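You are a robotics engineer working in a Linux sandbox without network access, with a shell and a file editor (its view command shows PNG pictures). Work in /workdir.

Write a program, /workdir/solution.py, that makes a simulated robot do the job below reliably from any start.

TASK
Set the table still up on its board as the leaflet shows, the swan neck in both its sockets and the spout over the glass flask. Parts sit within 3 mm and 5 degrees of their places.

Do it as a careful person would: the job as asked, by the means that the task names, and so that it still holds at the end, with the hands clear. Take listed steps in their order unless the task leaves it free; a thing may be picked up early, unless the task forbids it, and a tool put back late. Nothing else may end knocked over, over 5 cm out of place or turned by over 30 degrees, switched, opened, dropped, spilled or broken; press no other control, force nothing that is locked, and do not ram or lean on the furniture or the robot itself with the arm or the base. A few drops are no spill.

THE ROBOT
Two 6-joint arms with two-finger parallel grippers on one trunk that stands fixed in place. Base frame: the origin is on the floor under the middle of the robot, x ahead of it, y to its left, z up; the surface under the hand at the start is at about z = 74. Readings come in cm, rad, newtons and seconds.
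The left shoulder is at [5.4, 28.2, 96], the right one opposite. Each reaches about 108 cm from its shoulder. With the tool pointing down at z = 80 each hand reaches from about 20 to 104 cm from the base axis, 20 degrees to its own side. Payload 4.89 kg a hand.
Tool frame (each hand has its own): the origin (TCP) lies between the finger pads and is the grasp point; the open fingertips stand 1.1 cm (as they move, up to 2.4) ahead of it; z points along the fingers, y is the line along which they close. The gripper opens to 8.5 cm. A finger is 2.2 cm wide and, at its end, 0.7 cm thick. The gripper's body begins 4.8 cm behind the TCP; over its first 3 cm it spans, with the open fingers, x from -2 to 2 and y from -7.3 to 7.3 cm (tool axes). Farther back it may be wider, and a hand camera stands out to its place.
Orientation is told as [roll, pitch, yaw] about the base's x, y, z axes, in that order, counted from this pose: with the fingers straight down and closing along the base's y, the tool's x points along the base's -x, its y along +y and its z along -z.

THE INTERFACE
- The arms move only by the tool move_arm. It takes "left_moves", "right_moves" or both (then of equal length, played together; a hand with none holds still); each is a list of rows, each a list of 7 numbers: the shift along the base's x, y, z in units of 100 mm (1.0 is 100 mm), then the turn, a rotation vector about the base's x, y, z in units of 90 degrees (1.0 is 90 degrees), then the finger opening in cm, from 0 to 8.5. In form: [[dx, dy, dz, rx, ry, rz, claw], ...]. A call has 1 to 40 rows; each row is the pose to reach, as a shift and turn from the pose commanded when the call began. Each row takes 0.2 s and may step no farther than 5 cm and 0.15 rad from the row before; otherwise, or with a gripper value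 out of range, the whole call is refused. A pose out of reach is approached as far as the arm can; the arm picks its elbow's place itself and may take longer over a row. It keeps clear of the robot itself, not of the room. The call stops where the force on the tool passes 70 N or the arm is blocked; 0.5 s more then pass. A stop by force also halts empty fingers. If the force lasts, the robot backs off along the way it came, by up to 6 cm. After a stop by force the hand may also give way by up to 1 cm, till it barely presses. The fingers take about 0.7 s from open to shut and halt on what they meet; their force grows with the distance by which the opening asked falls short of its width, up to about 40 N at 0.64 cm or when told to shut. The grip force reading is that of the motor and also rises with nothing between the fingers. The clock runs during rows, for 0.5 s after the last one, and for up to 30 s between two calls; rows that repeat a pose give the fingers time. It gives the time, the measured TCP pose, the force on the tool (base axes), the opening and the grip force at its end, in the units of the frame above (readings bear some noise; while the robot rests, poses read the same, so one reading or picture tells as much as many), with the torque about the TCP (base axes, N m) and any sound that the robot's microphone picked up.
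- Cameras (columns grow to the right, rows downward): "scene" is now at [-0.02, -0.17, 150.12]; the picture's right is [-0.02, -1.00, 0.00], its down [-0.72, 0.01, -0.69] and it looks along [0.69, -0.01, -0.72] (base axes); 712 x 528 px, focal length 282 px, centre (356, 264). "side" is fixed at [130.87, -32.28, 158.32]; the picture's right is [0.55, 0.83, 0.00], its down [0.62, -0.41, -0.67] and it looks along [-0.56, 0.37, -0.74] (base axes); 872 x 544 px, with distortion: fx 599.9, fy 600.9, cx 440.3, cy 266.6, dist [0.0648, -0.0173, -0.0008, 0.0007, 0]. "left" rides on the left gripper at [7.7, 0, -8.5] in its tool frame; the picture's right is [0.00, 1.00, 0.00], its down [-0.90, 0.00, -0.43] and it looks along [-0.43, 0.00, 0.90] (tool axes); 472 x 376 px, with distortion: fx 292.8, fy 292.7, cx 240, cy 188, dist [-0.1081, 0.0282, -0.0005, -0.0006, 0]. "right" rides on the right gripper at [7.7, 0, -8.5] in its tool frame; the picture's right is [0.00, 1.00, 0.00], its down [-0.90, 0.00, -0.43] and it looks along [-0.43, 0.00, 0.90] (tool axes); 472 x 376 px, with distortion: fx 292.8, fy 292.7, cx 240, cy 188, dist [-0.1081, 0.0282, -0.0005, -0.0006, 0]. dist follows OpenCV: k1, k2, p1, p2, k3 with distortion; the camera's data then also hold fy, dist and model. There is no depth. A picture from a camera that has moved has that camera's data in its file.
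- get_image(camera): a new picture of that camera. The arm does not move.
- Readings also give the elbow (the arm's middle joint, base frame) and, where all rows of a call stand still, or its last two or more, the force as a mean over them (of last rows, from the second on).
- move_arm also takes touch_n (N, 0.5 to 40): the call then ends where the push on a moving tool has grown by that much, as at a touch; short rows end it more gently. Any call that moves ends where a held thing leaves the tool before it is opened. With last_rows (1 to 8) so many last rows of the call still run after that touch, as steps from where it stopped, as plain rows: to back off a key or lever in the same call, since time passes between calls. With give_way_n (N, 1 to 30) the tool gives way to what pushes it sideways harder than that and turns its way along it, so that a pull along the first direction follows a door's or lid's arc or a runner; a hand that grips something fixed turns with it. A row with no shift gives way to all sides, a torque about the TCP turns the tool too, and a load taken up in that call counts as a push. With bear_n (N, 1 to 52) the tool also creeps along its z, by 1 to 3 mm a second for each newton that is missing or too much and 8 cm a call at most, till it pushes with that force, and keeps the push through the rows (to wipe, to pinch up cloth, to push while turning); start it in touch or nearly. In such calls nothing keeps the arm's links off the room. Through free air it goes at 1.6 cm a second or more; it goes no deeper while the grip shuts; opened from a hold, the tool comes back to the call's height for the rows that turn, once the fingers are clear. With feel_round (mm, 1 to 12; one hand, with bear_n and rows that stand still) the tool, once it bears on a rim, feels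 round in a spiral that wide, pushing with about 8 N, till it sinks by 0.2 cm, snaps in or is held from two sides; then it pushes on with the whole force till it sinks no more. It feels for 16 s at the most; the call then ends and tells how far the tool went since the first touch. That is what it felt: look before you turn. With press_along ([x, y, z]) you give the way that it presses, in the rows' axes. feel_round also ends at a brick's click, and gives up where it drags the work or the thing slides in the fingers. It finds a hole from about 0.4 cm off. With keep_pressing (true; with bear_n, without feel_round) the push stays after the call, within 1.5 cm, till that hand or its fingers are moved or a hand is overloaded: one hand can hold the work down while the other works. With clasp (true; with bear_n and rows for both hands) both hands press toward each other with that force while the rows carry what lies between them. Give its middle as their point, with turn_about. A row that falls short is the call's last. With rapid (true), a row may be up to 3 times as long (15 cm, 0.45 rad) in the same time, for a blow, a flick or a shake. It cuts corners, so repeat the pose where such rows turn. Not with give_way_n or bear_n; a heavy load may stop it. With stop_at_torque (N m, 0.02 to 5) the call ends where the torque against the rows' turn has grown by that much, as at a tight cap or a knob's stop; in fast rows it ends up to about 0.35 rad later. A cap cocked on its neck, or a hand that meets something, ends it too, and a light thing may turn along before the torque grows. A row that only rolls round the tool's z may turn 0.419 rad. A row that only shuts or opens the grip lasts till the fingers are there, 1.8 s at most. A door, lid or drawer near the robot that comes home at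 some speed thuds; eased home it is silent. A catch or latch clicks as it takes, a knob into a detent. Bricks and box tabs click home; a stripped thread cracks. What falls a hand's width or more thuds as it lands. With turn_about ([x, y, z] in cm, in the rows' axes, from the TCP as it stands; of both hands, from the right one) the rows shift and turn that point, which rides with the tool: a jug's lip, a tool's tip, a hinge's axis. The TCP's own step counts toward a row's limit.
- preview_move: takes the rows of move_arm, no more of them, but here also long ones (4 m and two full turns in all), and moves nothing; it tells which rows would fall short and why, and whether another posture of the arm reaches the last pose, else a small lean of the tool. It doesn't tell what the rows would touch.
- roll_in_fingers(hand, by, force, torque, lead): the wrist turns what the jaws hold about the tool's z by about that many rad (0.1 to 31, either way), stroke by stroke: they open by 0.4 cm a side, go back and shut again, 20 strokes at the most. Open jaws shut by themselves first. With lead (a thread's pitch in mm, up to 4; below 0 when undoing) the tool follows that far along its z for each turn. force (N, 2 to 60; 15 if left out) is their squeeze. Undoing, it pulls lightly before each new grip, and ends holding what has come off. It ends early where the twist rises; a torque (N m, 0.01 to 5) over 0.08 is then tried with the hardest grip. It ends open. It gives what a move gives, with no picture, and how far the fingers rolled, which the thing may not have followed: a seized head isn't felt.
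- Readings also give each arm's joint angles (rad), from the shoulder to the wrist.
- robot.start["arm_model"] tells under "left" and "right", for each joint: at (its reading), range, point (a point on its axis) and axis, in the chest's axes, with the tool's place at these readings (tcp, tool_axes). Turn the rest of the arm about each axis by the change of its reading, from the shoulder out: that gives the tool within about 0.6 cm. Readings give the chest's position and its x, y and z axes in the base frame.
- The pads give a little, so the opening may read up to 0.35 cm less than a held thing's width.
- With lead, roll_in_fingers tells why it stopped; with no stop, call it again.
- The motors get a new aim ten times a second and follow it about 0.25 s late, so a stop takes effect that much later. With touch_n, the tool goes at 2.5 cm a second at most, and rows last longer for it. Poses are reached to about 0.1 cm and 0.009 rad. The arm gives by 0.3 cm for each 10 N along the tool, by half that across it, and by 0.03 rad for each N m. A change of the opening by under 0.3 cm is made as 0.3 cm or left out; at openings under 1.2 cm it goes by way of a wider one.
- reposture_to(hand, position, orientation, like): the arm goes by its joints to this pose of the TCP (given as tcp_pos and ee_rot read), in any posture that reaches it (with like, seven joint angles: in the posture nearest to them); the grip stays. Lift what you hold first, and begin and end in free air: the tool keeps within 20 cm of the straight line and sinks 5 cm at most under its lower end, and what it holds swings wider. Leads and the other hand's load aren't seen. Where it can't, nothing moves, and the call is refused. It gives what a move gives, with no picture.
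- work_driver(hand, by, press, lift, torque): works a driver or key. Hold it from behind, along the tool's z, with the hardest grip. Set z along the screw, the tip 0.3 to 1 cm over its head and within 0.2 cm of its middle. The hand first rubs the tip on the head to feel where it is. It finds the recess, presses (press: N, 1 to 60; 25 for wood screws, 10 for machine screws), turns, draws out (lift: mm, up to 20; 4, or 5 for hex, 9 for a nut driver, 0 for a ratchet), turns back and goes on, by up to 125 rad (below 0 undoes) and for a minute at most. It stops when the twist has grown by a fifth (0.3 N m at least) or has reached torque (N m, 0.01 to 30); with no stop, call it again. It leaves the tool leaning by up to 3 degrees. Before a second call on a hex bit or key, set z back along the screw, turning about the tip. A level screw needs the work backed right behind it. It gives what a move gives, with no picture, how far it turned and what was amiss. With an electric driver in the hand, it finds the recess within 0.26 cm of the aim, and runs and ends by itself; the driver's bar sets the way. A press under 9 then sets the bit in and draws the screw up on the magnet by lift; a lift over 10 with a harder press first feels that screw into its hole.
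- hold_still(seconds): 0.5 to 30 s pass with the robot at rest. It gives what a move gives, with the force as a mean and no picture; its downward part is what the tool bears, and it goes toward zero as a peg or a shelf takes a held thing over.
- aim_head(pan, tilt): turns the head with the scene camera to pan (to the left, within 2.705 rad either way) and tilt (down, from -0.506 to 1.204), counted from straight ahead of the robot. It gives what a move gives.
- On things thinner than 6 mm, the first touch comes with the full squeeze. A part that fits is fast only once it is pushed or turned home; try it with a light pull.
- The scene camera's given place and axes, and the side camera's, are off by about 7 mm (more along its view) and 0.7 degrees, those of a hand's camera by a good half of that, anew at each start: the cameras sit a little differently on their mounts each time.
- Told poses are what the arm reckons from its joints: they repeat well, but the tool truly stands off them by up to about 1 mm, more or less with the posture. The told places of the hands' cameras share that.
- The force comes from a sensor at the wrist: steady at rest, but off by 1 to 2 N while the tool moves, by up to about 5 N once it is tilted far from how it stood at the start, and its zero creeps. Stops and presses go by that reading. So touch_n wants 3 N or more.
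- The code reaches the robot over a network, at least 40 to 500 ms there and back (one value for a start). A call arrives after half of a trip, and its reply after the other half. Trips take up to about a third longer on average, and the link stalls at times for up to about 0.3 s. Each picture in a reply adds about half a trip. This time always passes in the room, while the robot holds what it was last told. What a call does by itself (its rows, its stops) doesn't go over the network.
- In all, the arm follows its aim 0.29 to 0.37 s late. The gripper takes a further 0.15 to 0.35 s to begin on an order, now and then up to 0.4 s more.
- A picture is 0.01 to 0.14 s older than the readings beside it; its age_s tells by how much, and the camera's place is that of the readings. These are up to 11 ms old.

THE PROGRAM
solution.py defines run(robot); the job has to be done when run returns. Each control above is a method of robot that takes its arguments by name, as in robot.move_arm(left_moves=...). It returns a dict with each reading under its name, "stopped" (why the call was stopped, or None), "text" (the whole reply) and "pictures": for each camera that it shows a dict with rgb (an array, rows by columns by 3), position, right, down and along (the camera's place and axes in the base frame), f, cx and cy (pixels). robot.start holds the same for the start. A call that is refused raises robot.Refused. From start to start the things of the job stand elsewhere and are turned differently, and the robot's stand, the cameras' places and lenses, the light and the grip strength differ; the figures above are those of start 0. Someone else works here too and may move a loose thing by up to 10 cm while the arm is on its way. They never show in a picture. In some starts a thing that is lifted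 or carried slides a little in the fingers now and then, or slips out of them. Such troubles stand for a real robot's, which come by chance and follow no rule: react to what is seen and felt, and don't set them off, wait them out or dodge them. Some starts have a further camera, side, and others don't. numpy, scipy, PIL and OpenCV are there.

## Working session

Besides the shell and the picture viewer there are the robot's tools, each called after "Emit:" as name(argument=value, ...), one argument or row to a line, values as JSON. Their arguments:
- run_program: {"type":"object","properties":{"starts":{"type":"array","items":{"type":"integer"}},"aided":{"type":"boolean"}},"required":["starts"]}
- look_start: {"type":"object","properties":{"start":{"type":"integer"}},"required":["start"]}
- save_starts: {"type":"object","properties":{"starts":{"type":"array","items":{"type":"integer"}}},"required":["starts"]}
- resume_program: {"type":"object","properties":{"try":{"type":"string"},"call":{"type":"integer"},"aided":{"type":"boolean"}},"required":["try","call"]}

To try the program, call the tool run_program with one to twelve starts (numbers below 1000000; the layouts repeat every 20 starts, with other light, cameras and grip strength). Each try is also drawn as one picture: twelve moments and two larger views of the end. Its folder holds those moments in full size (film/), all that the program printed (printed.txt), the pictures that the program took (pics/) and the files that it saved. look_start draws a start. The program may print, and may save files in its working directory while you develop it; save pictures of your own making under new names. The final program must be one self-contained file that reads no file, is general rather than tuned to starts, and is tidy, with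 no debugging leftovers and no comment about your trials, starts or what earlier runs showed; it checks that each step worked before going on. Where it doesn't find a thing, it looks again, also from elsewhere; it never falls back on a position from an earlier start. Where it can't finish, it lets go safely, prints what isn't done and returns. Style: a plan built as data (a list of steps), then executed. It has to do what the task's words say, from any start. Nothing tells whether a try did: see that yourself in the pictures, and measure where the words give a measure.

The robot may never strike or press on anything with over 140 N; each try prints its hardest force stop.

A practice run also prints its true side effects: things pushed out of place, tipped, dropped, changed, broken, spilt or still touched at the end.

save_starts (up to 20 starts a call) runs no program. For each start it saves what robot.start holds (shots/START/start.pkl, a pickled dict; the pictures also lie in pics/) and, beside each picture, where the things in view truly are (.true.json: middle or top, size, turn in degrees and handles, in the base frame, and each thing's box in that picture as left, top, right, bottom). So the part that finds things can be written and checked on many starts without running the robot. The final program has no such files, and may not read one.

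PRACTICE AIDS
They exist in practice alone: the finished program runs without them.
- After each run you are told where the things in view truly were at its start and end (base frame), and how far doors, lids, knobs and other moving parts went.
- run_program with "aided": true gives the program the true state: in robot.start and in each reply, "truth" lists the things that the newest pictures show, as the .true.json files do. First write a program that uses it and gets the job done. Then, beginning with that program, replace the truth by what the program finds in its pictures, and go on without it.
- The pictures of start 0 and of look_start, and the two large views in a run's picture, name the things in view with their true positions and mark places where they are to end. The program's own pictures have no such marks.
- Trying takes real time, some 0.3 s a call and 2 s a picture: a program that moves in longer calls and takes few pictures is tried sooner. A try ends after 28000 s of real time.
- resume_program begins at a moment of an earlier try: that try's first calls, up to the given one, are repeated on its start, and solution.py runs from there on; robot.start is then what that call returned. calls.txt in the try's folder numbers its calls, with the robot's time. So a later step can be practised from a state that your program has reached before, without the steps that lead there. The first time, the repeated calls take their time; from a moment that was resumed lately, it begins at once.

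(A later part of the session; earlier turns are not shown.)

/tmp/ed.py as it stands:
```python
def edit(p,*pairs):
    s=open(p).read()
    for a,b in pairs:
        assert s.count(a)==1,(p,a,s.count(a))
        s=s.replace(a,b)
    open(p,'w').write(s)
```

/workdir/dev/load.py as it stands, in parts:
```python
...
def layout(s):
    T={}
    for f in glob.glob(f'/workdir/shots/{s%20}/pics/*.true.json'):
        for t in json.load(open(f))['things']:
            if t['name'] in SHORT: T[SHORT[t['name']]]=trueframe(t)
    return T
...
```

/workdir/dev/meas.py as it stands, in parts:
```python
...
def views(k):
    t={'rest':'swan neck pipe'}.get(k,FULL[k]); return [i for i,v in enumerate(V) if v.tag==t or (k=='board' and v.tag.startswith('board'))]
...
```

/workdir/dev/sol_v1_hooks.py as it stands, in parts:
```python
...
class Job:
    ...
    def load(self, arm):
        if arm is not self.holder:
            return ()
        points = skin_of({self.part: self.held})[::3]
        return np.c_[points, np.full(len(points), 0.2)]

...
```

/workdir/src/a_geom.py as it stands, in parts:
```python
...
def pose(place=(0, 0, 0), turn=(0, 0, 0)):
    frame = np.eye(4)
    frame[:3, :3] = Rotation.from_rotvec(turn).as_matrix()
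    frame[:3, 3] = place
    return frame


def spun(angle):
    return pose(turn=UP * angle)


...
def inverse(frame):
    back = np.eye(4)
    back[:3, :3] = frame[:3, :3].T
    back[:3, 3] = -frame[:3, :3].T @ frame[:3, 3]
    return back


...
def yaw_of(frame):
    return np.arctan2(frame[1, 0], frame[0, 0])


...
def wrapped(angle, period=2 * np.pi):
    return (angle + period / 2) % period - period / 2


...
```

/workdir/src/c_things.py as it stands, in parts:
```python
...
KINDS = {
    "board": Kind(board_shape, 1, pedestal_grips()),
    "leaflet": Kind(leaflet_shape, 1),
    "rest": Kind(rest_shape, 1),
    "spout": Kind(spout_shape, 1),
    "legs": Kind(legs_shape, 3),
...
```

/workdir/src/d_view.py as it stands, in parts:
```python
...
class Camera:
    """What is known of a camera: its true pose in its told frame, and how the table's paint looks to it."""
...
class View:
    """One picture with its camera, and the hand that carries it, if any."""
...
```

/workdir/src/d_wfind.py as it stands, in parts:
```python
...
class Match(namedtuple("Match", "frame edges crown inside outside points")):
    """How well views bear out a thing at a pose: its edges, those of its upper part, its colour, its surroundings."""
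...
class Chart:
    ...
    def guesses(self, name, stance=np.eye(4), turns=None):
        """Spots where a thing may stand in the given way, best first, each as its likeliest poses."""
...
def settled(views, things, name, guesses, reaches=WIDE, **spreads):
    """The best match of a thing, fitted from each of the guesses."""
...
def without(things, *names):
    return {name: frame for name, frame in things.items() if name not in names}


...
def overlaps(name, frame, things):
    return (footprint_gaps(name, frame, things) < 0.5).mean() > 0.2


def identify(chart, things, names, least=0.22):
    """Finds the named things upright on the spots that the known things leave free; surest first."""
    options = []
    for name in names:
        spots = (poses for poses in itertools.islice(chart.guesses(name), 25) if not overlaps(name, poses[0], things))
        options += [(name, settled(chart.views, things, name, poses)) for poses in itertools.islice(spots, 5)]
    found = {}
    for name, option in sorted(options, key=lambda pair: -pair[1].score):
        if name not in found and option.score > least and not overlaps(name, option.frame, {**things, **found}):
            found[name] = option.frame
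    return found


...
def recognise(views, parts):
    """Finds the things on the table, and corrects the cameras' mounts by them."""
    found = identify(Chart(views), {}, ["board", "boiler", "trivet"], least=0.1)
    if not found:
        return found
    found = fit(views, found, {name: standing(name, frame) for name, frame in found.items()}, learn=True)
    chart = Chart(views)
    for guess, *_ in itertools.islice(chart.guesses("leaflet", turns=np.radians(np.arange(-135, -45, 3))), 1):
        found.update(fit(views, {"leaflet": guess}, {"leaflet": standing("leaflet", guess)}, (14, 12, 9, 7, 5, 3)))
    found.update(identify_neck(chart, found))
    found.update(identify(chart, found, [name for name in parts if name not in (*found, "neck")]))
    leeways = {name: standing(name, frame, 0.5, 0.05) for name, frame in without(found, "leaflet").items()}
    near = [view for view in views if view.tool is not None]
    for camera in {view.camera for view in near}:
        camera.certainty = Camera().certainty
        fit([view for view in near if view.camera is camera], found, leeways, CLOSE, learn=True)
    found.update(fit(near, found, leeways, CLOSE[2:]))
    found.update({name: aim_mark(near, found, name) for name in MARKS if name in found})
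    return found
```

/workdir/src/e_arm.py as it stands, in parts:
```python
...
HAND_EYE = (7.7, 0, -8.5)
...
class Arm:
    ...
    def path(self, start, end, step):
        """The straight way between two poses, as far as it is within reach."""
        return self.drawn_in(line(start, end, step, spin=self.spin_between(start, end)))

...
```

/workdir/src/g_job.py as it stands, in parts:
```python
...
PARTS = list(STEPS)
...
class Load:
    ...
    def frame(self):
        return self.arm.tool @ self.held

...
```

```bash
cd /workdir && ls runs | wc -l; ls runs/041_start56/pics | head -8; cat runs/041_start56/pics/$(ls runs/041_start56/pics | grep json | sed -n 6p); echo; cat dev/load.py; nproc; cat src/c_things.py | sed -n 1,176p
```

```text
163
000_left.json
000_left.png
000_right.json
000_right.png
000_scene.json
000_scene.png
000_side.json
000_side.png
{"position": [53.75, 42.01, 116.54], "right": [0.0023, 1.0, 0.0004], "down": [0.9027, -0.0022, 0.4304], "along": [0.4304, -0.0007, -0.9027], "f": 292.8, "cx": 240.0, "cy": 188.0, "fy": 292.7, "dist": [-0.1081, 0.0282, -0.0005, -0.0006, 0], "model": "radial", "age_s": 0.061}
import pickle,glob,json,sys,time,os
sys.path.insert(0,'/workdir/dev'); from show import sheet
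FULL=dict(burner='spirit burner',sieve='brass sieve',trivet='iron trivet',boiler='copper boiler',column='copper column',dome='onion dome',flask='glass flask',cooler='copper cooler',neck='swan neck pipe',rest='pipe rest',board='still board',leaflet='leaflet')
SHORT={v:k for k,v in FULL.items()}
def trueframe(t):
    k=SHORT[t['name']]; y=np.radians(t['yaw']); c=np.array([*t['centre'][:2],t['foot_top_z'][0]])
    if k=='cooler': c[:2]-=1.72*np.array([np.cos(y),np.sin(y)])
    return pose(c,UP*y)
def layout(s):
    T={}
    for f in glob.glob(f'/workdir/shots/{s%20}/pics/*.true.json'):
        for t in json.load(open(f))['things']:
            if t['name'] in SHORT: T[SHORT[t['name']]]=trueframe(t)
    return T
SURV={int(d.split('start')[1]):d for d in glob.glob('/workdir/runs/00[678]_start*')}
def survey(s): return pickle.load(open(SURV[s]+'/shots.pkl','rb'))
2


# ---------------------------------------------------------------- the things of the job

LEGS = [(4.5 * np.cos(a), 4.5 * np.sin(a), 0) for a in np.radians([90, 210, 330])]
NECK_ENDS = ((-6.5, 0, 4.7), (6.5, 0, 0))
NECK_RUN = ((-6.49, 0, 9.25), (6.49, 0, 5.13))
NECK_LINE = spline(bent([NECK_ENDS[0], *NECK_RUN, NECK_ENDS[1]], 1.56), 2)[0][::5]
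NECK_ON_REST, BOARD_TOP = 1.4, 1.56


def burner_shape():
    return Shape().faceted(METAL, (0, 0), (2.21, 0), (2.21, 1.87), (1.5, 2.46), (0.61, 2.55), (0.61, 2.98),
                           (0.37, 2.98), (0.37, 3.4), (0, 3.4))


def legs_shape():
    shape = Shape()
    for leg in LEGS:
        shape.faceted(IRON, (0, 0), (0.26, 0), (0.26, 3.48), at=leg)
    return shape


def trivet_shape():
    return legs_shape().faceted(IRON, (4.01, 3.48), (4.96, 3.48), (4.96, 4.41), (4.01, 4.29), (4.01, 3.48))


def boiler_shape():
    return Shape().lathe(
        METAL, [(0, 0), (3.3, 0)],
        [(3.3, 0), (4.33, 0.5), (4.72, 1.1), (5.01, 2), (4.95, 2.9), (4.65, 3.7), (4.11, 4.5), (2.91, 5.48)],
        [(2.91, 5.48), (2.91, 7)], [(2.91, 7), (2.63, 7)], [(2.63, 7), (2.63, 5.4)],
        [(2.63, 5.4), (2.16, 5.4), (2.26, 5), (4.5, 2.5), (3, 0.3), (0, 0.3)])


def sieve_shape():
    return Shape().lathe(METAL, [(0, 0), (2.4, 0), (2.5, 0.18), (2.4, 0.37), (0.23, 0.37)],
                         [(0.23, 0.37), (0.23, 1.8)], [(0.23, 1.8), (0.66, 2.19)], [(0.66, 2.19), (0.66, 3.29)],
                         [(0.66, 3.29), (0, 3.5)])


def column_shape():
    return Shape().faceted(METAL, (2.2, 0), (2.43, 0), (2.43, 1.08), (2.9, 1.08), (2.9, 5), (2.58, 5),
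                           (2.58, 1.35), (2.2, 1.35), (2.2, 0))


def dome_shape():
    shape = Shape().lathe(
        METAL, [(0, 0), (2.46, 0)], [(2.46, 0), (2.46, 1)],
        [(2.46, 1), (2.91, 1.2), (3.38, 1.8), (3.43, 2.4), (3.09, 3), (2.57, 3.6), (1.09, 4.26), (0, 4.26)])
    return shape.faceted(METAL, (1.14, 4.26), (1.09, 4.26), (1.11, 5.77), (0.77, 5.78), (0.61, 5.56), (0.61, 4.2))


def flask_shape():
    shape = Shape().faceted(GLASS, (0, 0), (1.95, 0), (1.99, 2.32), (1.18, 4.09))
    return shape.faceted(UNSEEN, (1.18, 4.09), (1.21, 4.09), (1.21, 4.69), (1.18, 4.69), (1.18, 4.1))


def spout_shape():
    return Shape().tube(METAL, 0.36, bent([(2.8, 0, 1.49), (5.94, 0, 1.27), (5.94, 0, 0.4)], 0.3))


def cooler_shape():
    shape = spout_shape().faceted(METAL, (0, 0), (2.87, 0), (2.87, 7.7), (2.53, 7.7), (2.53, 0.3), (0, 0.3))
    return shape.faceted(METAL, (1.05, 6.5), (1.05, 8.94), (0.77, 8.94), (0.61, 8.71), (0.61, 6.5))


def neck_shape():
    high, low = (np.add(end, 1.5 * UP) for end in NECK_ENDS)
    shape = Shape().tube(METAL, 0.49, bent([high, *NECK_RUN, low], 1.56))
    for end in NECK_ENDS:
        shape.faceted(METAL, (0, 0), (0.45, 0), (0.45, 1.2), (0.9, 1.2), (0.9, 1.44), (0.49, 1.75), (0, 1.75), at=end)
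    return shape


def rest_shape():
    shape = Shape().block(WOOD, (-8.7, -2.8, 0), (8.7, 2.8, 1.03))
    for x, top in ((-6.5, 7.2), (6.5, 2.46)):
        shape.faceted(WOOD, (0, 1.03), (1.36, 1.03), (1.36, top), (0, top), at=(x, 0, 0))
    return shape


def board_shape():
    shape = Shape().block(WOOD, (-14.5, -6.5, 0), (14.5, 6.5, 1.56))
    shape.hoop(METAL, 2.41, 0.18, (-8, 0, 1.82)).hoop(METAL, 2.23, 0.18, (11, 0, 1.82))
    for leg in LEGS:
        shape.lathe(METAL, [(0.34, 1.56), (0.8, 1.56)], [(0.8, 1.56), (0.8, 2.35)],
                    [(0.8, 2.35), (0.54, 2.35), (0.34, 2.15), (0.34, 1.57)], at=np.add(leg, (-8, 0, 0)))
    shape.faceted(WOOD, (0, 1.56), (2.61, 1.56), (2.61, 2.25), (1.44, 3.04), (1.44, 6.3), (3.28, 7.1), (3.28, 7.75),
                  (0, 7.75), at=(5, 0, 0))
    shape.faceted(METAL, (3.28, 7.75), (3.28, 8.18), (2.95, 8.18), (2.95, 7.75), (2.92, 7.75), at=(5, 0, 0))
    for side in (-1, 1):
        tine = [(8.7, side * 0.68, 7.3), (8.7, side * 0.68, 9.45), (8.7, side * 1.03, 10.2)]
        shape.tube(METAL, 0.13, bent(tine, 0.2), (1, 0, 0))
    return shape


def leaflet_shape():
    """The sheet leans back from its foot line, with bare table before it and its stand behind it."""
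    foot, slope = np.array([0, -9.65, 0]), np.array([0, 0.454, 0.891])
    across, up = np.linspace(-21, 21, 43)[:, None, None] * [1, 0, 0], np.linspace(0, 29.7, 31)[:, None]
    shape = Shape()
    shape.patch(foot + across + up * slope, np.cross([1, 0, 0], slope), PAPER)
    for side in (-1, 1):
        shape.crease(foot + [21 * side, 0, 0] + up * slope, slope, (side, 0, 0), PAPER)
        shape.crease(foot + across[:, 0] + up[-1] * slope * (side > 0), (1, 0, 0), side * slope, PAPER)
    shape.patch(foot + across - up[1:11] * [0, 0.4, 0], UP, TABLE)
    for share in np.linspace(0.1, 0.8, 8):
        shape.patch(foot + 0.75 * across + up * slope * (1 - share) + [0, 19.3 * share, 0], UP, UNSEEN)
    return shape


# A grip closes along the y axis of its frame, on that frame's origin, with the fingertips `depth` beyond it.
Grip = namedtuple("Grip", "frame width depth cost")
# `fold` is how often a thing looks the same in a full turn (0: it is round). `lying` are its grips once it has toppled.
Kind = namedtuple("Kind", "build fold grips lying", defaults=((), ()))


def pedestal_grips():
    return [Grip(pose((5, 0, 7.6)) @ spun(azimuth), 6.5, 1.0, 0) for azimuth in np.radians(range(0, 360, 15))]


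def trivet_grips(depth, step):
    return [Grip(spun(azimuth) @ pose((0, 4.5, 3.95)) @ spun(flip), 1.0, depth, 1.7 - depth)
            for azimuth in np.radians(range(0, 120, step)) for flip in (0, np.pi)]


def flask_grips():
    return [Grip(pose((x, 0, 1.45)), 3.9, 0.9, abs(x)) for x in (0, -0.4, 0.4)] + [Grip(pose(UP * 4.4), 2.4, 0.5, 3)]


def cooler_grips(height, depth):
    """Those that let the hand's camera see the spout come first."""
    return [Grip(spun(azimuth) @ pose(UP * height), 5.7, depth, np.interp(np.cos(azimuth), (-0.1, 0.6), (0, 2)))
            for azimuth in np.radians(range(0, 360, 15))]


def neck_grips():
    high, low = np.array(NECK_RUN)
    return [Grip(pose(high + share * (low - high)) @ spun(flip), 1.0, 1.5, 4 * abs(share - 0.47))
            for share in (0.47, 0.35, 0.6) for flip in (0, np.pi)]


def fallen_neck_grips():
    """By a leg it can be set upright; by its run it can only be laid elsewhere."""
    (high, low), quarters = np.array(NECK_RUN), (np.pi / 2, -np.pi / 2)
    slope = (0, np.arctan2((high - low)[2], (low - high)[0]), 0)
    legs = [Grip(pose(np.add(end, UP * 2.8)) @ spun(turn), 1.0, depth, 0.6 - depth)
            for end in NECK_ENDS for turn in quarters for depth in (0.5, 0.1, -0.2)]
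    return legs + [Grip(pose(high + share * (low - high), slope) @ pose(turn=(side, 0, 0)) @ spun(flip), 1.0, 0.25, 1)
                   for share in (0.3, 0.5, 0.7) for side in quarters for flip in (0, np.pi)]


def centred(height, width, depth):
    return [Grip(pose(UP * height), width, depth, 0)]


KINDS = {
    "board": Kind(board_shape, 1, pedestal_grips()),
    "leaflet": Kind(leaflet_shape, 1),
    "rest": Kind(rest_shape, 1),
    "spout": Kind(spout_shape, 1),
    "legs": Kind(legs_shape, 3),
    "burner": Kind(burner_shape, 0, centred(1.45, 4.4, 0.85), centred(1.3, 4.4, 0.8)),
    "trivet": Kind(trivet_shape, 3, trivet_grips(1.7, 15), trivet_grips(1.7, 30) + trivet_grips(-0.3, 30)),
    "boiler": Kind(boiler_shape, 0, centred(6.5, 5.8, 0.8), centred(6.4, 5.8, 0.8)),
    "sieve": Kind(sieve_shape, 0, centred(2.75, 1.3, 1.3), centred(2.75, 1.3, 0.6)),
    "column": Kind(column_shape, 0, centred(3.6, 5.8, 1.5), centred(2.9, 5.8, 1.2)),
    "dome": Kind(dome_shape, 0, centred(5.3, 2.2, 0.85), centred(2.3, 6.85, 1.0)),
    "flask": Kind(flask_shape, 0, flask_grips(), centred(1.5, 3.9, 0.8)),
    "cooler": Kind(cooler_shape, 1, cooler_grips(6.5, 1.6), cooler_grips(4.6, 1.0)),
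    "neck": Kind(neck_shape, 1, neck_grips(), fallen_neck_grips()),
}
SHAPES = {name: kind.build().done() for name, kind in KINDS.items()}
# The small pieces that alone tell how an otherwise round part is turned.
MARKS = {"cooler": "spout", "trivet": "legs"}
```

```bash
cd /workdir && ls runs/041_start56/pics | sed -n 1,50p | tr '\n' ' '; echo; for d in runs/*; do n=$(ls $d/pics 2>/dev/null | grep -c png); echo -n "$(basename $d):$n "; done; echo; grep -n "^DOWNWARD\|^CAMERA\|7\.7" src/*.py | head
```

```text
000_left.json 000_left.png 000_right.json 000_right.png 000_scene.json 000_scene.png 000_side.json 000_side.png 006_scene.json 006_scene.png 008_left.json 008_left.png 011_left.json 011_left.png 013_left.json 013_left.png 016_left.json 016_left.png 018_left.json 018_left.png 021_left.json 021_left.png 023_left.json 023_left.png 027_right.json 027_right.png 030_right.json 030_right.png 032_right.json 032_right.png 035_right.json 035_right.png 037_right.json 037_right.png 040_right.json 040_right.png 042_right.json 042_right.png 047_right.json 047_right.png 049_right.json 049_right.png 053_right.json 053_right.png 056_right.json 056_right.png 060_right.json 060_right.png 065_right.json 065_right.png 
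002_start1:4 003_start0:17 004_start0:74 005_start1:72 006_start2:19 007_start20:19 007_start21:19 007_start23:19 007_start24:19 007_start25:19 007_start26:19 007_start27:19 007_start28:19 007_start29:19 007_start30:19 008_start31:19 008_start32:19 008_start33:19 008_start34:19 008_start35:19 008_start36:19 008_start37:19 008_start38:19 008_start39:19 009_start1:36 010_start1:87 011_start0:41 011_start2:37 011_start3:37 011_start4:60 011_start5:37 011_start6:84 011_start7:76 011_start8:84 012_start4:0 013_start3:0 014_start4:0 015_start0:0 016_start3:0 017_start0:46 017_start10:87 017_start13:84 017_start15:84 017_start2:30 017_start3:46 017_start4:89 017_start5:31 017_start7:63 017_start9:45 018_start2:4 019_start0:98 019_start2:92 019_start3:110 019_start5:91 019_start7:106 019_start9:97 020_start1:277 020_start4:238 020_start6:277 020_start8:262 021_start21:166 021_start24:82 021_start26:140 022_start21:116 022_start24:115 022_start25:125 022_start28:191 023_start21:202 023_start24:120 023_start25:145 023_start28:206 024_start20:113 024_start21:123 024_start23:108 024_start25:207 024_start27:152 024_start28:116 024_start30:121 024_start32:131 025_start40:140 025_start41:96 025_start42:111 025_start43:124 025_start44:94 025_start45:105 026_start40:103 027_start22:116 027_start24:115 027_start25:137 027_start26:105 027_start29:116 027_start31:115 027_start33:147 027_start34:113 028_start11:122 028_start12:269 028_start14:251 028_start16:116 028_start17:163 028_start22:154 029_start12:55 029_start17:106 029_start18:120 029_start19:100 029_start22:104 029_start3:102 030_start12:162 030_start13:58 030_start14:174 030_start15:58 030_start16:63 030_start17:58 031_start12:27 032_start20:99 032_start21:106 032_start23:105 032_start24:100 032_start25:100 032_start26:92 032_start27:85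 032_start28:157 032_start29:92 032_start30:97 032_start31:95 032_start32:92 033_start27:132 033_start7:111 034_start15:98 034_start16:100 034_start23:96 034_start27:101 034_start3:107 034_start7:99 035_start46:91 035_start47:93 035_start48:91 035_start49:103 035_start50:112 035_start51:99 035_start52:115 035_start53:106 035_start54:96 035_start55:124 036_start49:0 037_start49:0 038_start49:0 039_start49:1 040_start49:1 041_start56:105 041_start57:96 041_start58:91 041_start59:117 041_start60:91 041_start61:99 041_start62:91 041_start63:96 041_start64:91 041_start65:97 041_start67:121 041_start87:144 042_start47:98 042_start87:117 043_start47:231 
src/c_things.py:64:    shape = spout_shape().faceted(METAL, (0, 0), (2.87, 0), (2.87, 7.7), (2.53, 7.7), (2.53, 0.3), (0, 0.3))
src/c_things.py:89:    shape.faceted(WOOD, (0, 1.56), (2.61, 1.56), (2.61, 2.25), (1.44, 3.04), (1.44, 6.3), (3.28, 7.1), (3.28, 7.75),
src/c_things.py:90:                  (0, 7.75), at=(5, 0, 0))
src/c_things.py:91:    shape.faceted(METAL, (3.28, 7.75), (3.28, 8.18), (2.95, 8.18), (2.95, 7.75), (2.92, 7.75), at=(5, 0, 0))
src/d_view.py:31:             (inner, outer, 0.4, 0.8, 0.8), (outer, crank, 0.5, 1.1, 1.3), (inner, (1.3, -7.75), 0.5, 1.3, 2.1)]
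src/e_arm.py:5:DOWNWARD = np.diag([-1.0, 1.0, -1.0, 1.0])
src/e_arm.py:7:HAND_EYE = (7.7, 0, -8.5)
```

```bash
cd /workdir && cat > /tmp/svload.py <<'EOF'
import pickle,sys,glob,json,os,numpy as np
from PIL import Image
exec(''.join(open(f).read() for f in sorted(glob.glob('/workdir/src/[a-g]_*.py'))))
exec(open('/workdir/dev/load.py').read())
EYE=pose(HAND_EYE); ax=np.array([[0,1,0],[-0.9027,0,-0.4304],[-0.4304,0,0.9027]]).T; EYE[:3,:3]=Rotation.from_matrix(ax).as_matrix()
def survey_views(d):
    fs=[f for f in sorted(glob.glob(d+'/pics/*.png')) if not os.path.basename(f).startswith('000')][:15]
    cams={k:Camera() for k in ('left','right','scene')}; views=[]
    for f in fs:
        p=json.load(open(f[:-4]+'.json')); p['rgb']=np.asarray(Image.open(f))[...,:3]; c=f[:-4].split('_')[-1]
        v=View(p,cams[c])
        if c!='scene': v.tool=v.told@inverse(EYE)
        views.append(v)
    return views
def folders():
    D={}
    for d in sorted(glob.glob('/workdir/runs/*_start*')):
        fs=[os.path.basename(f)[4:-4] for f in sorted(glob.glob(d+'/pics/*.png')) if not os.path.basename(f).startswith('000')][:15]
        if fs==['scene']+['left']*7+['right']*7: D[int(d.split('start')[1]) + (1000 if '043_' in d else 0)]=d
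    return D
EOF
cat > /tmp/t51.py <<'EOF'
exec(open('/tmp/svload.py').read())
from multiprocessing import Pool
cv2.setNumThreads(1)
def one(item):
    global identify
    s,d=item; views=survey_views(d); log=[]
    def identify(chart, things, names, least=0.22):
        options = []
        for name in names:
            spots = (poses for poses in itertools.islice(chart.guesses(name), 25) if not overlaps(name, poses[0], things))
            options += [(name, settled(chart.views, things, name, poses)) for poses in itertools.islice(spots, 5)]
        log.append([(n,tuple(o)) for n,o in options])
        found = {}
        for name, option in sorted(options, key=lambda pair: -pair[1].score):
            if name not in found and option.score > least and not overlaps(name, option.frame, {**things, **found}):
                found[name] = option.frame
        return found
    f=recognise(views,PARTS); T=layout(s)
    bad=[k for k in PARTS if k not in f or np.linalg.norm((f[k]-T[k])[:2,3])>1]
    near=[v for v in views if v.tool is not None]; cross={}
    R=['burner','sieve','column','dome','flask','cooler','boiler']
    for a in R:
        for b in R:
            g=[pose(T[b][:3,3])@spun(yaw_of(T[b]))]
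            cross[a,b]=tuple(settled(near,without({**f,**{k:T[k] for k in R}},b,a),a,g))[1:]
    print(s,d[-11:],bad,flush=True)
    return s,dict(log=log,cross=cross,found=f,cams={id(v.camera):(v.camera.mount,v.camera.paint) for v in views})
if __name__=='__main__':
    D=folders(); print(len(D))
    with Pool(2) as p: out=dict(p.map(one,sorted(D.items()),1))
    pickle.dump(out,open('/tmp/t51.pkl','wb'))
EOF
export OMP_NUM_THREADS=1 OPENBLAS_NUM_THREADS=1; timeout 3000 python /tmp/t51.py > /tmp/t51.out 2>&1; cat /tmp/t51.out | awk '{printf "%s; ", $0}'
```

```text
Still running in the background as job /tmp/bash_jobs.1000/936b212eb065 (pid 12409).
```

```bash
cat /tmp/t51.out | awk '{printf "%s; ", $0}'
```

```text
69; 1 /020_start1 []; 0 /019_start0 []; 3 /034_start3 []; 2 /019_start2 []; 4 /020_start4 []; 5 /019_start5 []; 7 /034_start7 []; 6 /020_start6 []; 9 /019_start9 []; 8 /020_start8 []; 10 017_start10 []; 11 028_start11 []; 12 030_start12 []; 13 030_start13 []; 14 030_start14 []; 15 034_start15 []; 16 034_start16 []; 17 030_start17 []; 18 029_start18 []; 19 029_start19 []; 20 032_start20 []; 21 032_start21 []; 22 029_start22 []; 23 034_start23 []; 24 032_start24 []; 25 032_start25 []; 26 032_start26 []; 27 034_start27 []; 28 032_start28 []; 29 032_start29 []; 30 032_start30 []; 31 032_start31 []; 32 032_start32 []; 33 027_start33 []; 34 027_start34 []; 35 008_start35 []; 36 008_start36 []; 37 008_start37 []; 38 008_start38 []; 39 008_start39 []; 40 026_start40 []; 41 025_start41 []; 42 025_start42 []; 43 025_start43 []; 44 025_start44 []; 45 025_start45 []; 46 035_start46 []; 47 042_start47 []; 48 035_start48 []; 49 035_start49 []; 50 035_start50 []; 51 035_start51 []; 52 035_start52 []; 53 035_start53 ['boiler', 'cooler']; 54 035_start54 []; 55 035_start55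 []; 56 041_start56 []; 57 041_start57 []; 58 041_start58 []; 59 041_start59 []; 60 041_start60 []; 61 041_start61 []; 62 041_start62 []; 63 041_start63 []; 
```

```bash
cd /workdir && tail -6 /tmp/t51.out; cat runs/035_start53/printed.txt; cat > /tmp/t52.py <<'EOF'
exec(open('/tmp/svload.py').read())
out=pickle.load(open('/tmp/t51.pkl','rb'))
def spot(T,f):
    k=min(T,key=lambda k:np.linalg.norm((T[k]-f)[:2,3])); return k if np.linalg.norm((T[k]-f)[:2,3])<2.5 else '-'
for n,o in out[53]['log'][0]+out[53]['log'][-1]:
    o=Match(*o); print(n,spot(layout(53),o.frame),np.round(o.frame[:2,3],1),'%.2f'%o.score,np.round(o[1:5],2))
for stage in (0,-1):
  rows=[]
  for s,r in out.items():
    T=layout(s); M={}
    for n,o in r['log'][stage]:
        o=Match(*o); k=(n,spot(T,o.frame)); M[k]=max(M.get(k,0),o.score)
    for (a,b),v in M.items():
        if a!=b:
            rows.append((max(M.get((a,a),0),M.get((b,b),0))-v, M.get((a,a),0)+M.get((b,b),0)-v-M.get((b,a),0),s,a,b,v,M.get((a,a),0),M.get((b,b),0),M.get((b,a),0)))
  print('stage',stage)
  for r in sorted(rows)[:14]: print('greedy margin %.2f  sum margin %.2f  start %d  %s@%s %.2f own %.2f other own %.2f back %.2f'%r)
EOF
python /tmp/t52.py
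```

```text
63 041_start63 []
64 041_start64 []
65 041_start65 []
67 041_start67 ['boiler', 'cooler']
87 042_start87 []
1047 043_start47 ['burner', 'sieve']
The still is set up.
board board [83.  -1.2] 0.40 [0.51 0.51 0.91 0.75]
board - [75.2 -6.5] 0.08 [0.15 0.2  0.45 0.7 ]
board - [77.3  7.7] 0.07 [0.13 0.15 0.42 0.7 ]
board - [ 89.5 -10.3] 0.13 [0.22 0.19 0.4  0.78]
board - [ 97.3 -69. ] 0.02 [0.11 0.14 0.69 0.33]
boiler boiler [69.3 41. ] 0.27 [0.37 0.38 0.85 0.72]
boiler cooler [103.2 -15.2] 0.28 [0.32 0.34 0.59 0.89]
boiler dome [ 64.1 -15.1] 0.16 [0.24 0.29 0.36 0.9 ]
boiler dome [ 61.5 -17.2] 0.17 [0.25 0.27 0.39 0.94]
boiler dome [ 60.2 -14.2] 0.19 [0.26 0.29 0.4  0.94]
trivet - [113.9 -32. ] 0.03 [0.12 0.14 0.64 0.38]
trivet - [114.3 -35.1] 0.02 [0.12 0.14 0.63 0.35]
trivet - [113.4 -41.8] 0.04 [0.18 0.19 0.65 0.35]
trivet - [113.7 -48.6] 0.04 [0.18 0.2  0.65 0.37]
trivet trivet [80.  22.8] 0.35 [0.44 0.45 0.6  0.81]
burner burner [66.5 11. ] 0.50 [0.5  0.26 0.87 0.95]
burner sieve [65.1 -4.9] 0.36 [0.41 0.43 0.84 0.81]
burner column [88.6 39. ] 0.09 [0.4  0.3  0.85 0.36]
burner dome [ 60.9 -15.4] 0.03 [0.43 0.48 0.94 0.25]
burner - [70.4 38.5] 0.02 [0.28 0.2  0.84 0.26]
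sieve sieve [65.1 -4.8] 0.74 [0.74 0.7  0.86 1.  ]
sieve burner [66.5 11.3] 0.42 [0.47 0.46 0.7  0.83]
sieve dome [ 61.8 -14.8] 0.02 [0.51 0.58 0.97 0.23]
sieve column [89.2 39. ] 0.13 [0.42 0.26 0.76 0.41]
sieve - [65.3 39.2] 0.13 [0.34 0.28 0.71 0.47]
column column [88.8 39. ] 0.45 [0.56 0.47 0.84 0.76]
column dome [ 61.8 -15. ] 0.12 [0.39 0.35 0.71 0.42]
column - [117.5  64.5] 0.11 [0.32 0.37 0.64 0.44]
column boiler [70.3 39.8] 0.02 [0.29 0.27 0.84 0.26]
column - [66.5 39.1] 0.06 [0.29 0.28 0.71 0.36]
dome dome [ 62.  -15.1] 0.82 [0.82 0.74 0.87 0.98]
dome column [88.9 39. ] 0.27 [0.35 0.26 0.71 0.75]
dome boiler [67.5 39.8] 0.07 [0.35 0.33 0.93 0.33]
dome boiler [70.  39.7] 0.05 [0.35 0.27 0.92 0.29]
dome - [116.9  64.9] 0.09 [0.23 0.32 0.59 0.51]
flask flask [ 63. -28.] 0.60 [0.66 0.76 0.64 0.88]
cooler column [88.8 39. ] 0.27 [0.31 0.26 0.56 0.98]
cooler dome [ 61.5 -14.8] 0.23 [0.31 0.27 0.55 0.8 ]
cooler boiler [69.1 39.1] 0.10 [0.29 0.26 0.71 0.46]
cooler - [110.8  65.5] 0.14 [0.27 0.25 0.63 0.59]
cooler - [115.6  63.7] 0.12 [0.29 0.22 0.59 0.52]
stage 0
greedy margin -0.35  sum margin -0.35  start 1047  board@- 0.35 own 0.00 other own 0.00 back 0.00
greedy margin -0.07  sum margin -0.07  start 67  trivet@- 0.07 own 0.00 other own 0.00 back 0.00
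greedy margin -0.05  sum margin -0.05  start 38  trivet@- 0.05 own 0.00 other own 0.00 back 0.00
greedy margin -0.01  sum margin -0.01  start 53  boiler@cooler 0.28 own 0.27 other own 0.00 back 0.00
greedy margin -0.01  sum margin -0.01  start 67  boiler@cooler 0.29 own 0.29 other own 0.00 back 0.00
greedy margin 0.07  sum margin 0.07  start 32  boiler@cooler 0.27 own 0.33 other own 0.00 back 0.00
greedy margin 0.08  sum margin 0.08  start 10  board@- 0.14 own 0.22 other own 0.00 back 0.00
greedy margin 0.09  sum margin 0.09  start 50  board@- 0.13 own 0.22 other own 0.00 back 0.00
greedy margin 0.09  sum margin 0.09  start 53  boiler@dome 0.19 own 0.27 other own 0.00 back 0.00
greedy margin 0.09  sum margin 0.09  start 26  boiler@cooler 0.27 own 0.37 other own 0.00 back 0.00
greedy margin 0.10  sum margin 0.10  start 10  boiler@cooler 0.25 own 0.35 other own 0.00 back 0.00
greedy margin 0.11  sum margin 0.11  start 55  board@- 0.10 own 0.22 other own 0.00 back 0.00
greedy margin 0.12  sum margin 0.12  start 67  boiler@- 0.17 own 0.29 other own 0.00 back 0.00
greedy margin 0.12  sum margin 0.12  start 64  boiler@cooler 0.23 own 0.34 other own 0.00 back 0.00
stage -1
greedy margin -0.14  sum margin -0.14  start 53  cooler@- 0.14 own 0.00 other own 0.00 back 0.00
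greedy margin -0.13  sum margin -0.13  start 67  cooler@boiler 0.13 own 0.00 other own 0.00 back 0.00
greedy margin -0.12  sum margin -0.12  start 67  cooler@- 0.12 own 0.00 other own 0.00 back 0.00
greedy margin -0.10  sum margin -0.10  start 53  cooler@boiler 0.10 own 0.00 other own 0.00 back 0.00
greedy margin -0.00  sum margin 0.16  start 1047  burner@sieve 0.50 own 0.48 other own 0.49 back 0.32
greedy margin 0.00  sum margin 0.15  start 47  burner@sieve 0.50 own 0.48 other own 0.50 back 0.34
greedy margin 0.07  sum margin 0.21  start 4  burner@sieve 0.42 own 0.46 other own 0.49 back 0.33
greedy margin 0.08  sum margin 0.22  start 27  burner@sieve 0.52 own 0.53 other own 0.60 back 0.39
greedy margin 0.09  sum margin 0.27  start 24  burner@sieve 0.48 own 0.48 other own 0.57 back 0.30
greedy margin 0.13  sum margin 0.32  start 7  burner@sieve 0.49 own 0.56 other own 0.62 back 0.37
greedy margin 0.14  sum margin 0.30  start 16  burner@sieve 0.41 own 0.47 other own 0.55 back 0.31
greedy margin 0.14  sum margin 0.28  start 1  burner@sieve 0.42 own 0.48 other own 0.56 back 0.34
greedy margin 0.15  sum margin 0.28  start 67  burner@sieve 0.46 own 0.51 other own 0.61 back 0.39
greedy margin 0.16  sum margin 0.46  start 49  burner@sieve 0.47 own 0.56 other own 0.63 back 0.25
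```

```bash
cd /workdir && cat > /tmp/t53.py <<'EOF'
exec(open('/tmp/svload.py').read())
out=pickle.load(open('/tmp/t51.pkl','rb'))
R=['burner','sieve','column','dome','flask','cooler','boiler']
S={k:np.array([Match(None,*r['cross'][k]).score for r in out.values()]) for k in out[0]['cross']}
print('min own', {a:np.round(np.percentile(S[a,a],[0,5,50]),2).tolist() for a in R})
rows=[]
for a,b in itertools.combinations(R,2):
    m=S[a,a]+S[b,b]-S[a,b]-S[b,a]; rows.append((m.min(),a,b,list(out)[m.argmin()],np.median(m),S[a,b].max(),S[b,a].max()))
for r in sorted(rows)[:6]: print('%.2f %s %s start %d median %.2f maxab %.2f maxba %.2f'%r)
for s in (53,67,47,1047): print(s,[(np.round(m[:3,3],2).tolist(),np.round(Rotation.from_matrix(m[:3,:3]).as_rotvec(),3).tolist()) for m,_ in out[s]['cams'].values()])
print([ (s,round(max(Match(*o).score for n,o in r['log'][0] if n=='board'),2)) for s,r in out.items() if max(Match(*o).score for n,o in r['log'][0] if n=='board')<0.28])
print([ (s,round(max(Match(*o).score for n,o in r['log'][0] if n=='trivet'),2)) for s,r in out.items() if max(Match(*o).score for n,o in r['log'][0] if n=='trivet')<0.25])
own=[]
for s,r in out.items():
    T=layout(s)
    for n in set(n for n,o in r['log'][-1]):
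        v=[Match(*o).score for m,o in r['log'][-1] if m==n and np.linalg.norm((o[0]-T[n])[:2,3])<1]
        own.append((round(max(v,default=0),2),n,s))
print(sorted(own)[:15])
print(sorted((round(Match(*o).score,2),n,s) for s,r in out.items() for n,o in r['log'][-1] if min(np.linalg.norm((o[0]-t)[:2,3]) for t in layout(s).values())>3)[-10:])
EOF
python /tmp/t53.py; sed -n 1,22p src/a_geom.py
```

```text
min own {'burner': [0.45, 0.48, 0.55], 'sieve': [0.48, 0.54, 0.7], 'column': [0.39, 0.44, 0.53], 'dome': [0.6, 0.65, 0.74], 'flask': [0.28, 0.37, 0.5], 'cooler': [0.45, 0.49, 0.63], 'boiler': [0.47, 0.49, 0.65]}
0.19 burner sieve start 4 median 0.54 maxab 0.50 maxba 0.47
0.49 column cooler start 41 median 0.65 maxab 0.28 maxba 0.36
0.53 burner flask start 16 median 0.82 maxab 0.13 maxba 0.15
0.56 column dome start 26 median 0.83 maxab 0.18 maxba 0.44
0.60 flask cooler start 16 median 0.99 maxab 0.16 maxba 0.06
0.63 dome cooler start 7 median 0.92 maxab 0.32 maxba 0.24
53 [([-0.02, 0.18, -0.34], [-0.005, -0.001, 0.005]), ([-0.3, -0.34, 0.27], [0.009, 0.005, 0.001]), ([0.02, -0.02, 0.54], [0.003, 0.001, -0.004])]
67 [([0.09, 0.32, -0.2], [-0.009, 0.001, 0.001]), ([-0.24, 0.01, -0.26], [0.001, -0.007, -0.004]), ([-0.12, 0.27, -0.03], [-0.005, 0.005, 0.001])]
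47 [([0.01, 0.24, -0.23], [-0.009, -0.001, 0.009]), ([-0.13, -0.28, 0.6], [0.003, 0.005, 0.004]), ([0.27, -0.16, -1.07], [-0.001, -0.003, 0.006])]
1047 [([-0.02, 0.19, -0.23], [-0.008, -0.001, 0.007]), ([-0.14, -0.16, 0.57], [0.005, 0.005, 0.005]), ([0.25, -0.13, -1.09], [-0.001, -0.003, 0.006])]
[(10, np.float64(0.22)), (16, np.float64(0.27)), (21, np.float64(0.21)), (50, np.float64(0.22)), (55, np.float64(0.22))]
[(5, np.float64(0.24)), (25, np.float64(0.22)), (38, np.float64(0.05)), (67, np.float64(0.07))]
[(0, 'cooler', 53), (0, 'cooler', 67), (np.float64(0.28), 'flask', 16), (np.float64(0.33), 'flask', 15), (np.float64(0.33), 'flask', 36), (np.float64(0.34), 'flask', 56), (np.float64(0.39), 'column', 4), (np.float64(0.39), 'column', 24), (np.float64(0.39), 'flask', 31), (np.float64(0.39), 'flask', 37), (np.float64(0.4), 'column', 26), (np.float64(0.4), 'flask', 0), (np.float64(0.41), 'flask', 40), (np.float64(0.41), 'flask', 41), (np.float64(0.42), 'flask', 51)]
[(np.float64(0.19), 'dome', 36), (np.float64(0.2), 'cooler', 2), (np.float64(0.2), 'dome', 2), (np.float64(0.2), 'dome', 14), (np.float64(0.2), 'dome', 39), (np.float64(0.21), 'column', 2), (np.float64(0.21), 'dome', 35), (np.float64(0.22), 'dome', 15), (np.float64(0.23), 'cooler', 64), (np.float64(0.25), 'dome', 42)]
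"""Sets the table still up on its board.

The things are known by their shapes. They are found in pictures from the head and the hands, and measured by laying
their edges on those in the pictures. PLAN lists the parts with their seats; Job works through it, checks each step,
and looks anew for whatever has been moved or has slipped.
"""
import itertools
from collections import Counter, namedtuple
from contextlib import suppress
from functools import cached_property, lru_cache

import cv2
import numpy as np
from scipy import ndimage
from scipy.interpolate import PchipInterpolator
from scipy.linalg import block_diag
from scipy.spatial import ConvexHull, cKDTree
from scipy.spatial.transform import Rotation

# Lengths are in cm, angles in rad. A pose is a 4 x 4 matrix.

TABLE_Z = 74.0
```

```bash
cd /workdir && cp -r src /tmp/src_bak_7 && python - <<'EOF'
exec(open('/tmp/ed.py').read())
edit('src/d_wfind.py',
('''    """Finds the named things upright on the spots that the known things leave free; surest first."""
    options = []
    for name in names:
        spots = (poses for poses in itertools.islice(chart.guesses(name), 25) if not overlaps(name, poses[0], things))
        options += [(name, settled(chart.views, things, name, poses)) for poses in itertools.islice(spots, 5)]
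    found = {}
    for name, option in sorted(options, key=lambda pair: -pair[1].score):
        if name not in found and option.score > least and not overlaps(name, option.frame, {**things, **found}):
            found[name] = option.frame
    return found
''','''    """Finds the named things upright on the spots that the known things leave free, as they match best together."""
    choices = [(0, {})]
    for name in names:
        spots = (poses for poses in itertools.islice(chart.guesses(name), 25) if not overlaps(name, poses[0], things))
        options = [settled(chart.views, things, name, poses) for poses in itertools.islice(spots, 5)]
        choices += [(total + option.score - least, {**found, name: option.frame})
                    for option in options if option.score > least
                    for total, found in choices if not overlaps(name, option.frame, {**things, **found})]
        choices = sorted(choices, key=lambda choice: -choice[0])[:30]
    return choices[0][1]
'''),
('''["board", "boiler", "trivet"], least=0.1)''','''["board", "boiler", "cooler", "trivet"], least=0.1)'''),
('''    found.update(identify(chart, found, [name for name in parts if name not in (*found, "neck")]))
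''','''    loose = [name for name in parts if name != "neck"]
    found = without(found, *loose)
    found.update(identify(chart, found, loose))
'''))
EOF
cat > /tmp/t54.py <<'EOF'
exec(open('/tmp/svload.py').read())
from multiprocessing import Pool
cv2.setNumThreads(1)
OLD=pickle.load(open('/tmp/t51.pkl','rb'))
def errs(f,T):
    return {k:(np.linalg.norm((f[k]-T[k])[:2,3]), abs(np.degrees(wrapped(yaw_of(f[k])-yaw_of(T[k]),2*np.pi/KINDS[k].fold))) if KINDS[k].fold else 0) if k in f else (99,99) for k in (*PARTS,'board') if k in T}
def one(item):
    s,d=item; views=survey_views(d); t=time.process_time()
    f=recognise(views,PARTS); T=layout(s); e=errs(f,T); o=errs(OLD[s]['found'],T) if s in OLD else e
    print(s,'%.0fs'%(time.process_time()-t),'new %.2f %.0f'%tuple(np.max(list(e.values()),0)),'old %.2f %.0f'%tuple(np.max(list(o.values()),0)),[k for k in e if e[k][0]>1 or e[k][1]>10],flush=True)
    return s,dict(found=f,e=e,o=o)
if __name__=='__main__':
    D=folders(); first=[1047,53,67,47,38,4,10,21,50,55]
    with Pool(2) as p: out=dict(p.map(one,[(s,D[s]) for s in first]+sorted((s,d) for s,d in D.items() if s not in first),1))
    pickle.dump(out,open('/tmp/t54.pkl','wb'))
EOF
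export OMP_NUM_THREADS=1 OPENBLAS_NUM_THREADS=1; (timeout 3000 python /tmp/t54.py > /tmp/t54.out 2>&1 &) ; sleep 240; cat /tmp/t54.out
```

```text
1047 37s new 8.83 2 old 30.27 2 ['board']
53 37s new 0.21 5 old 99.00 99 []
67 37s new 0.22 1 old 99.00 99 []
47 37s new 0.20 1 old 0.19 1 []
38 34s new 0.15 1 old 0.15 1 []
4 37s new 0.18 1 old 0.17 1 []
10 39s new 0.13 0 old 0.12 0 []
21 38s new 0.09 1 old 0.10 1 []
50 38s new 0.12 0 old 0.12 0 []
55 36s new 0.17 1 old 0.17 1 []
0 37s new 0.20 0 old 0.20 0 []
1 37s new 0.16 1 old 0.16 1 []
```

```bash
cd /workdir && cat > /tmp/t55.py <<'EOF'
exec(open('/tmp/svload.py').read())
for f in sorted(glob.glob('runs/041_start87/pics/*_left.json')):
    n=int(os.path.basename(f)[:3])
    if 290<n<460:
        p=json.load(open(f)); ax=np.stack([p['right'],p['down'],p['along']],1)
        t=pose(p['position'],Rotation.from_matrix(ax).as_rotvec())@inverse(EYE)
        print(n,np.round(t[:3,3],2),np.round(t[:3,2],2))
EOF
python /tmp/t55.py
```

```text
(no output)
```

```bash
cd /workdir && sed -i 's/_left.json/_[lr]*t.json/; s/print(n,/print(n,f[-10:-5],/' /tmp/t55.py && python /tmp/t55.py
```

```text
292 right [76.6  -6.87 99.05] [-0.  0. -1.]
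296 right [76.53 -6.8  96.55] [-0.  0. -1.]
300 right [ 76.6   -6.92 100.49] [ 0.  0. -1.]
303 right [57.63 13.54 94.03] [ 0.31  0.18 -0.93]
305 right [57.58 13.61 83.55] [ 0.31  0.18 -0.93]
308 right [57.54 13.72 80.28] [ 0.31  0.18 -0.93]
311 right [57.54 13.72 80.29] [ 0.31  0.18 -0.93]
314 right [94.73 -0.27 82.86] [ 0.33  0.12 -0.93]
316 right [94.04 -0.36 82.86] [ 0.34  0.12 -0.93]
320 right [94.08 -0.36 82.09] [ 0.34  0.12 -0.93]
322 right [94.08 -0.37 83.38] [ 0.34  0.12 -0.93]
325 right [94.34 -0.29 83.32] [ 0.35  0.13 -0.93]
329 right [94.31 -0.23 83.86] [ 0.36  0.13 -0.92]
331 right [94.3  -0.25 86.21] [ 0.36  0.13 -0.92]
333 right [93.68 -0.46 86.51] [ 0.38  0.13 -0.92]
337 right [93.57 -0.51 85.57] [ 0.38  0.13 -0.92]
348 right [5.5840e+01 8.0000e-02 1.0145e+02] [-0.  0. -1.]
352 right [ 63.49  -1.2  101.56] [-0. -0. -1.]
356 right [ 55.87   7.86 101.48] [-0. -0. -1.]
359 right [60.05  3.37 94.88] [ 0.33  0.21 -0.92]
361 right [60.09  3.38 84.29] [ 0.33  0.21 -0.92]
364 right [59.99  3.46 80.91] [ 0.34  0.21 -0.92]
371 right [ 5.5930e+01 -2.0000e-02  1.0147e+02] [ 0.  0. -1.]
375 right [ 63.51  -1.36 101.52] [ 0. -0. -1.]
379 right [ 55.93   7.75 101.52] [-0. -0. -1.]
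382 right [60.04  3.48 94.85] [ 0.34  0.2  -0.92]
384 right [59.99  3.5  84.32] [ 0.34  0.19 -0.92]
387 right [59.97  3.52 81.03] [ 0.34  0.19 -0.92]
390 right [59.98  3.53 80.94] [ 0.34  0.2  -0.92]
393 right [94.74 -0.15 83.2 ] [ 0.34  0.13 -0.93]
395 right [94.07 -0.33 83.82] [ 0.32  0.12 -0.94]
399 right [94.1  -0.33 82.76] [ 0.32  0.12 -0.94]
401 right [94.09 -0.33 83.89] [ 0.32  0.12 -0.94]
403 right [93.98 -0.16 83.88] [ 0.32  0.12 -0.94]
407 right [93.93 -0.15 82.82] [ 0.32  0.11 -0.94]
412 right [93.94 -0.17 85.48] [ 0.32  0.12 -0.94]
416 right [ 83.46  -4.14 101.48] [-0.01 -0.   -1.  ]
420 right [ 85.35  -8.3  101.5 ] [-0.  0. -1.]
424 right [ 80.72   1.03 101.5 ] [-0.  0. -1.]
426 right [ 69.21 -28.95  98.3 ] [-0.37 -0.07 -0.93]
428 right [ 69.27 -28.92  87.8 ] [-0.37 -0.07 -0.93]
431 right [ 69.37 -28.81  80.79] [-0.37 -0.07 -0.93]
434 right [ 69.35 -28.83  80.78] [-0.37 -0.08 -0.93]
440 right [88.53 -2.12 91.08] [ 0.37 -0.06 -0.93]
445 right [88.5  -2.23 88.54] [ 0.37 -0.06 -0.93]
449 right [88.47 -2.21 95.39] [ 0.37 -0.06 -0.93]
452 right [ 87.14 -21.36  99.98] [ 0.02 -0.14 -0.99]
454 right [ 87.16 -21.34  89.52] [ 0.02 -0.14 -0.99]
458 right [ 87.21 -21.44  83.55] [ 0.02 -0.14 -0.99]
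```

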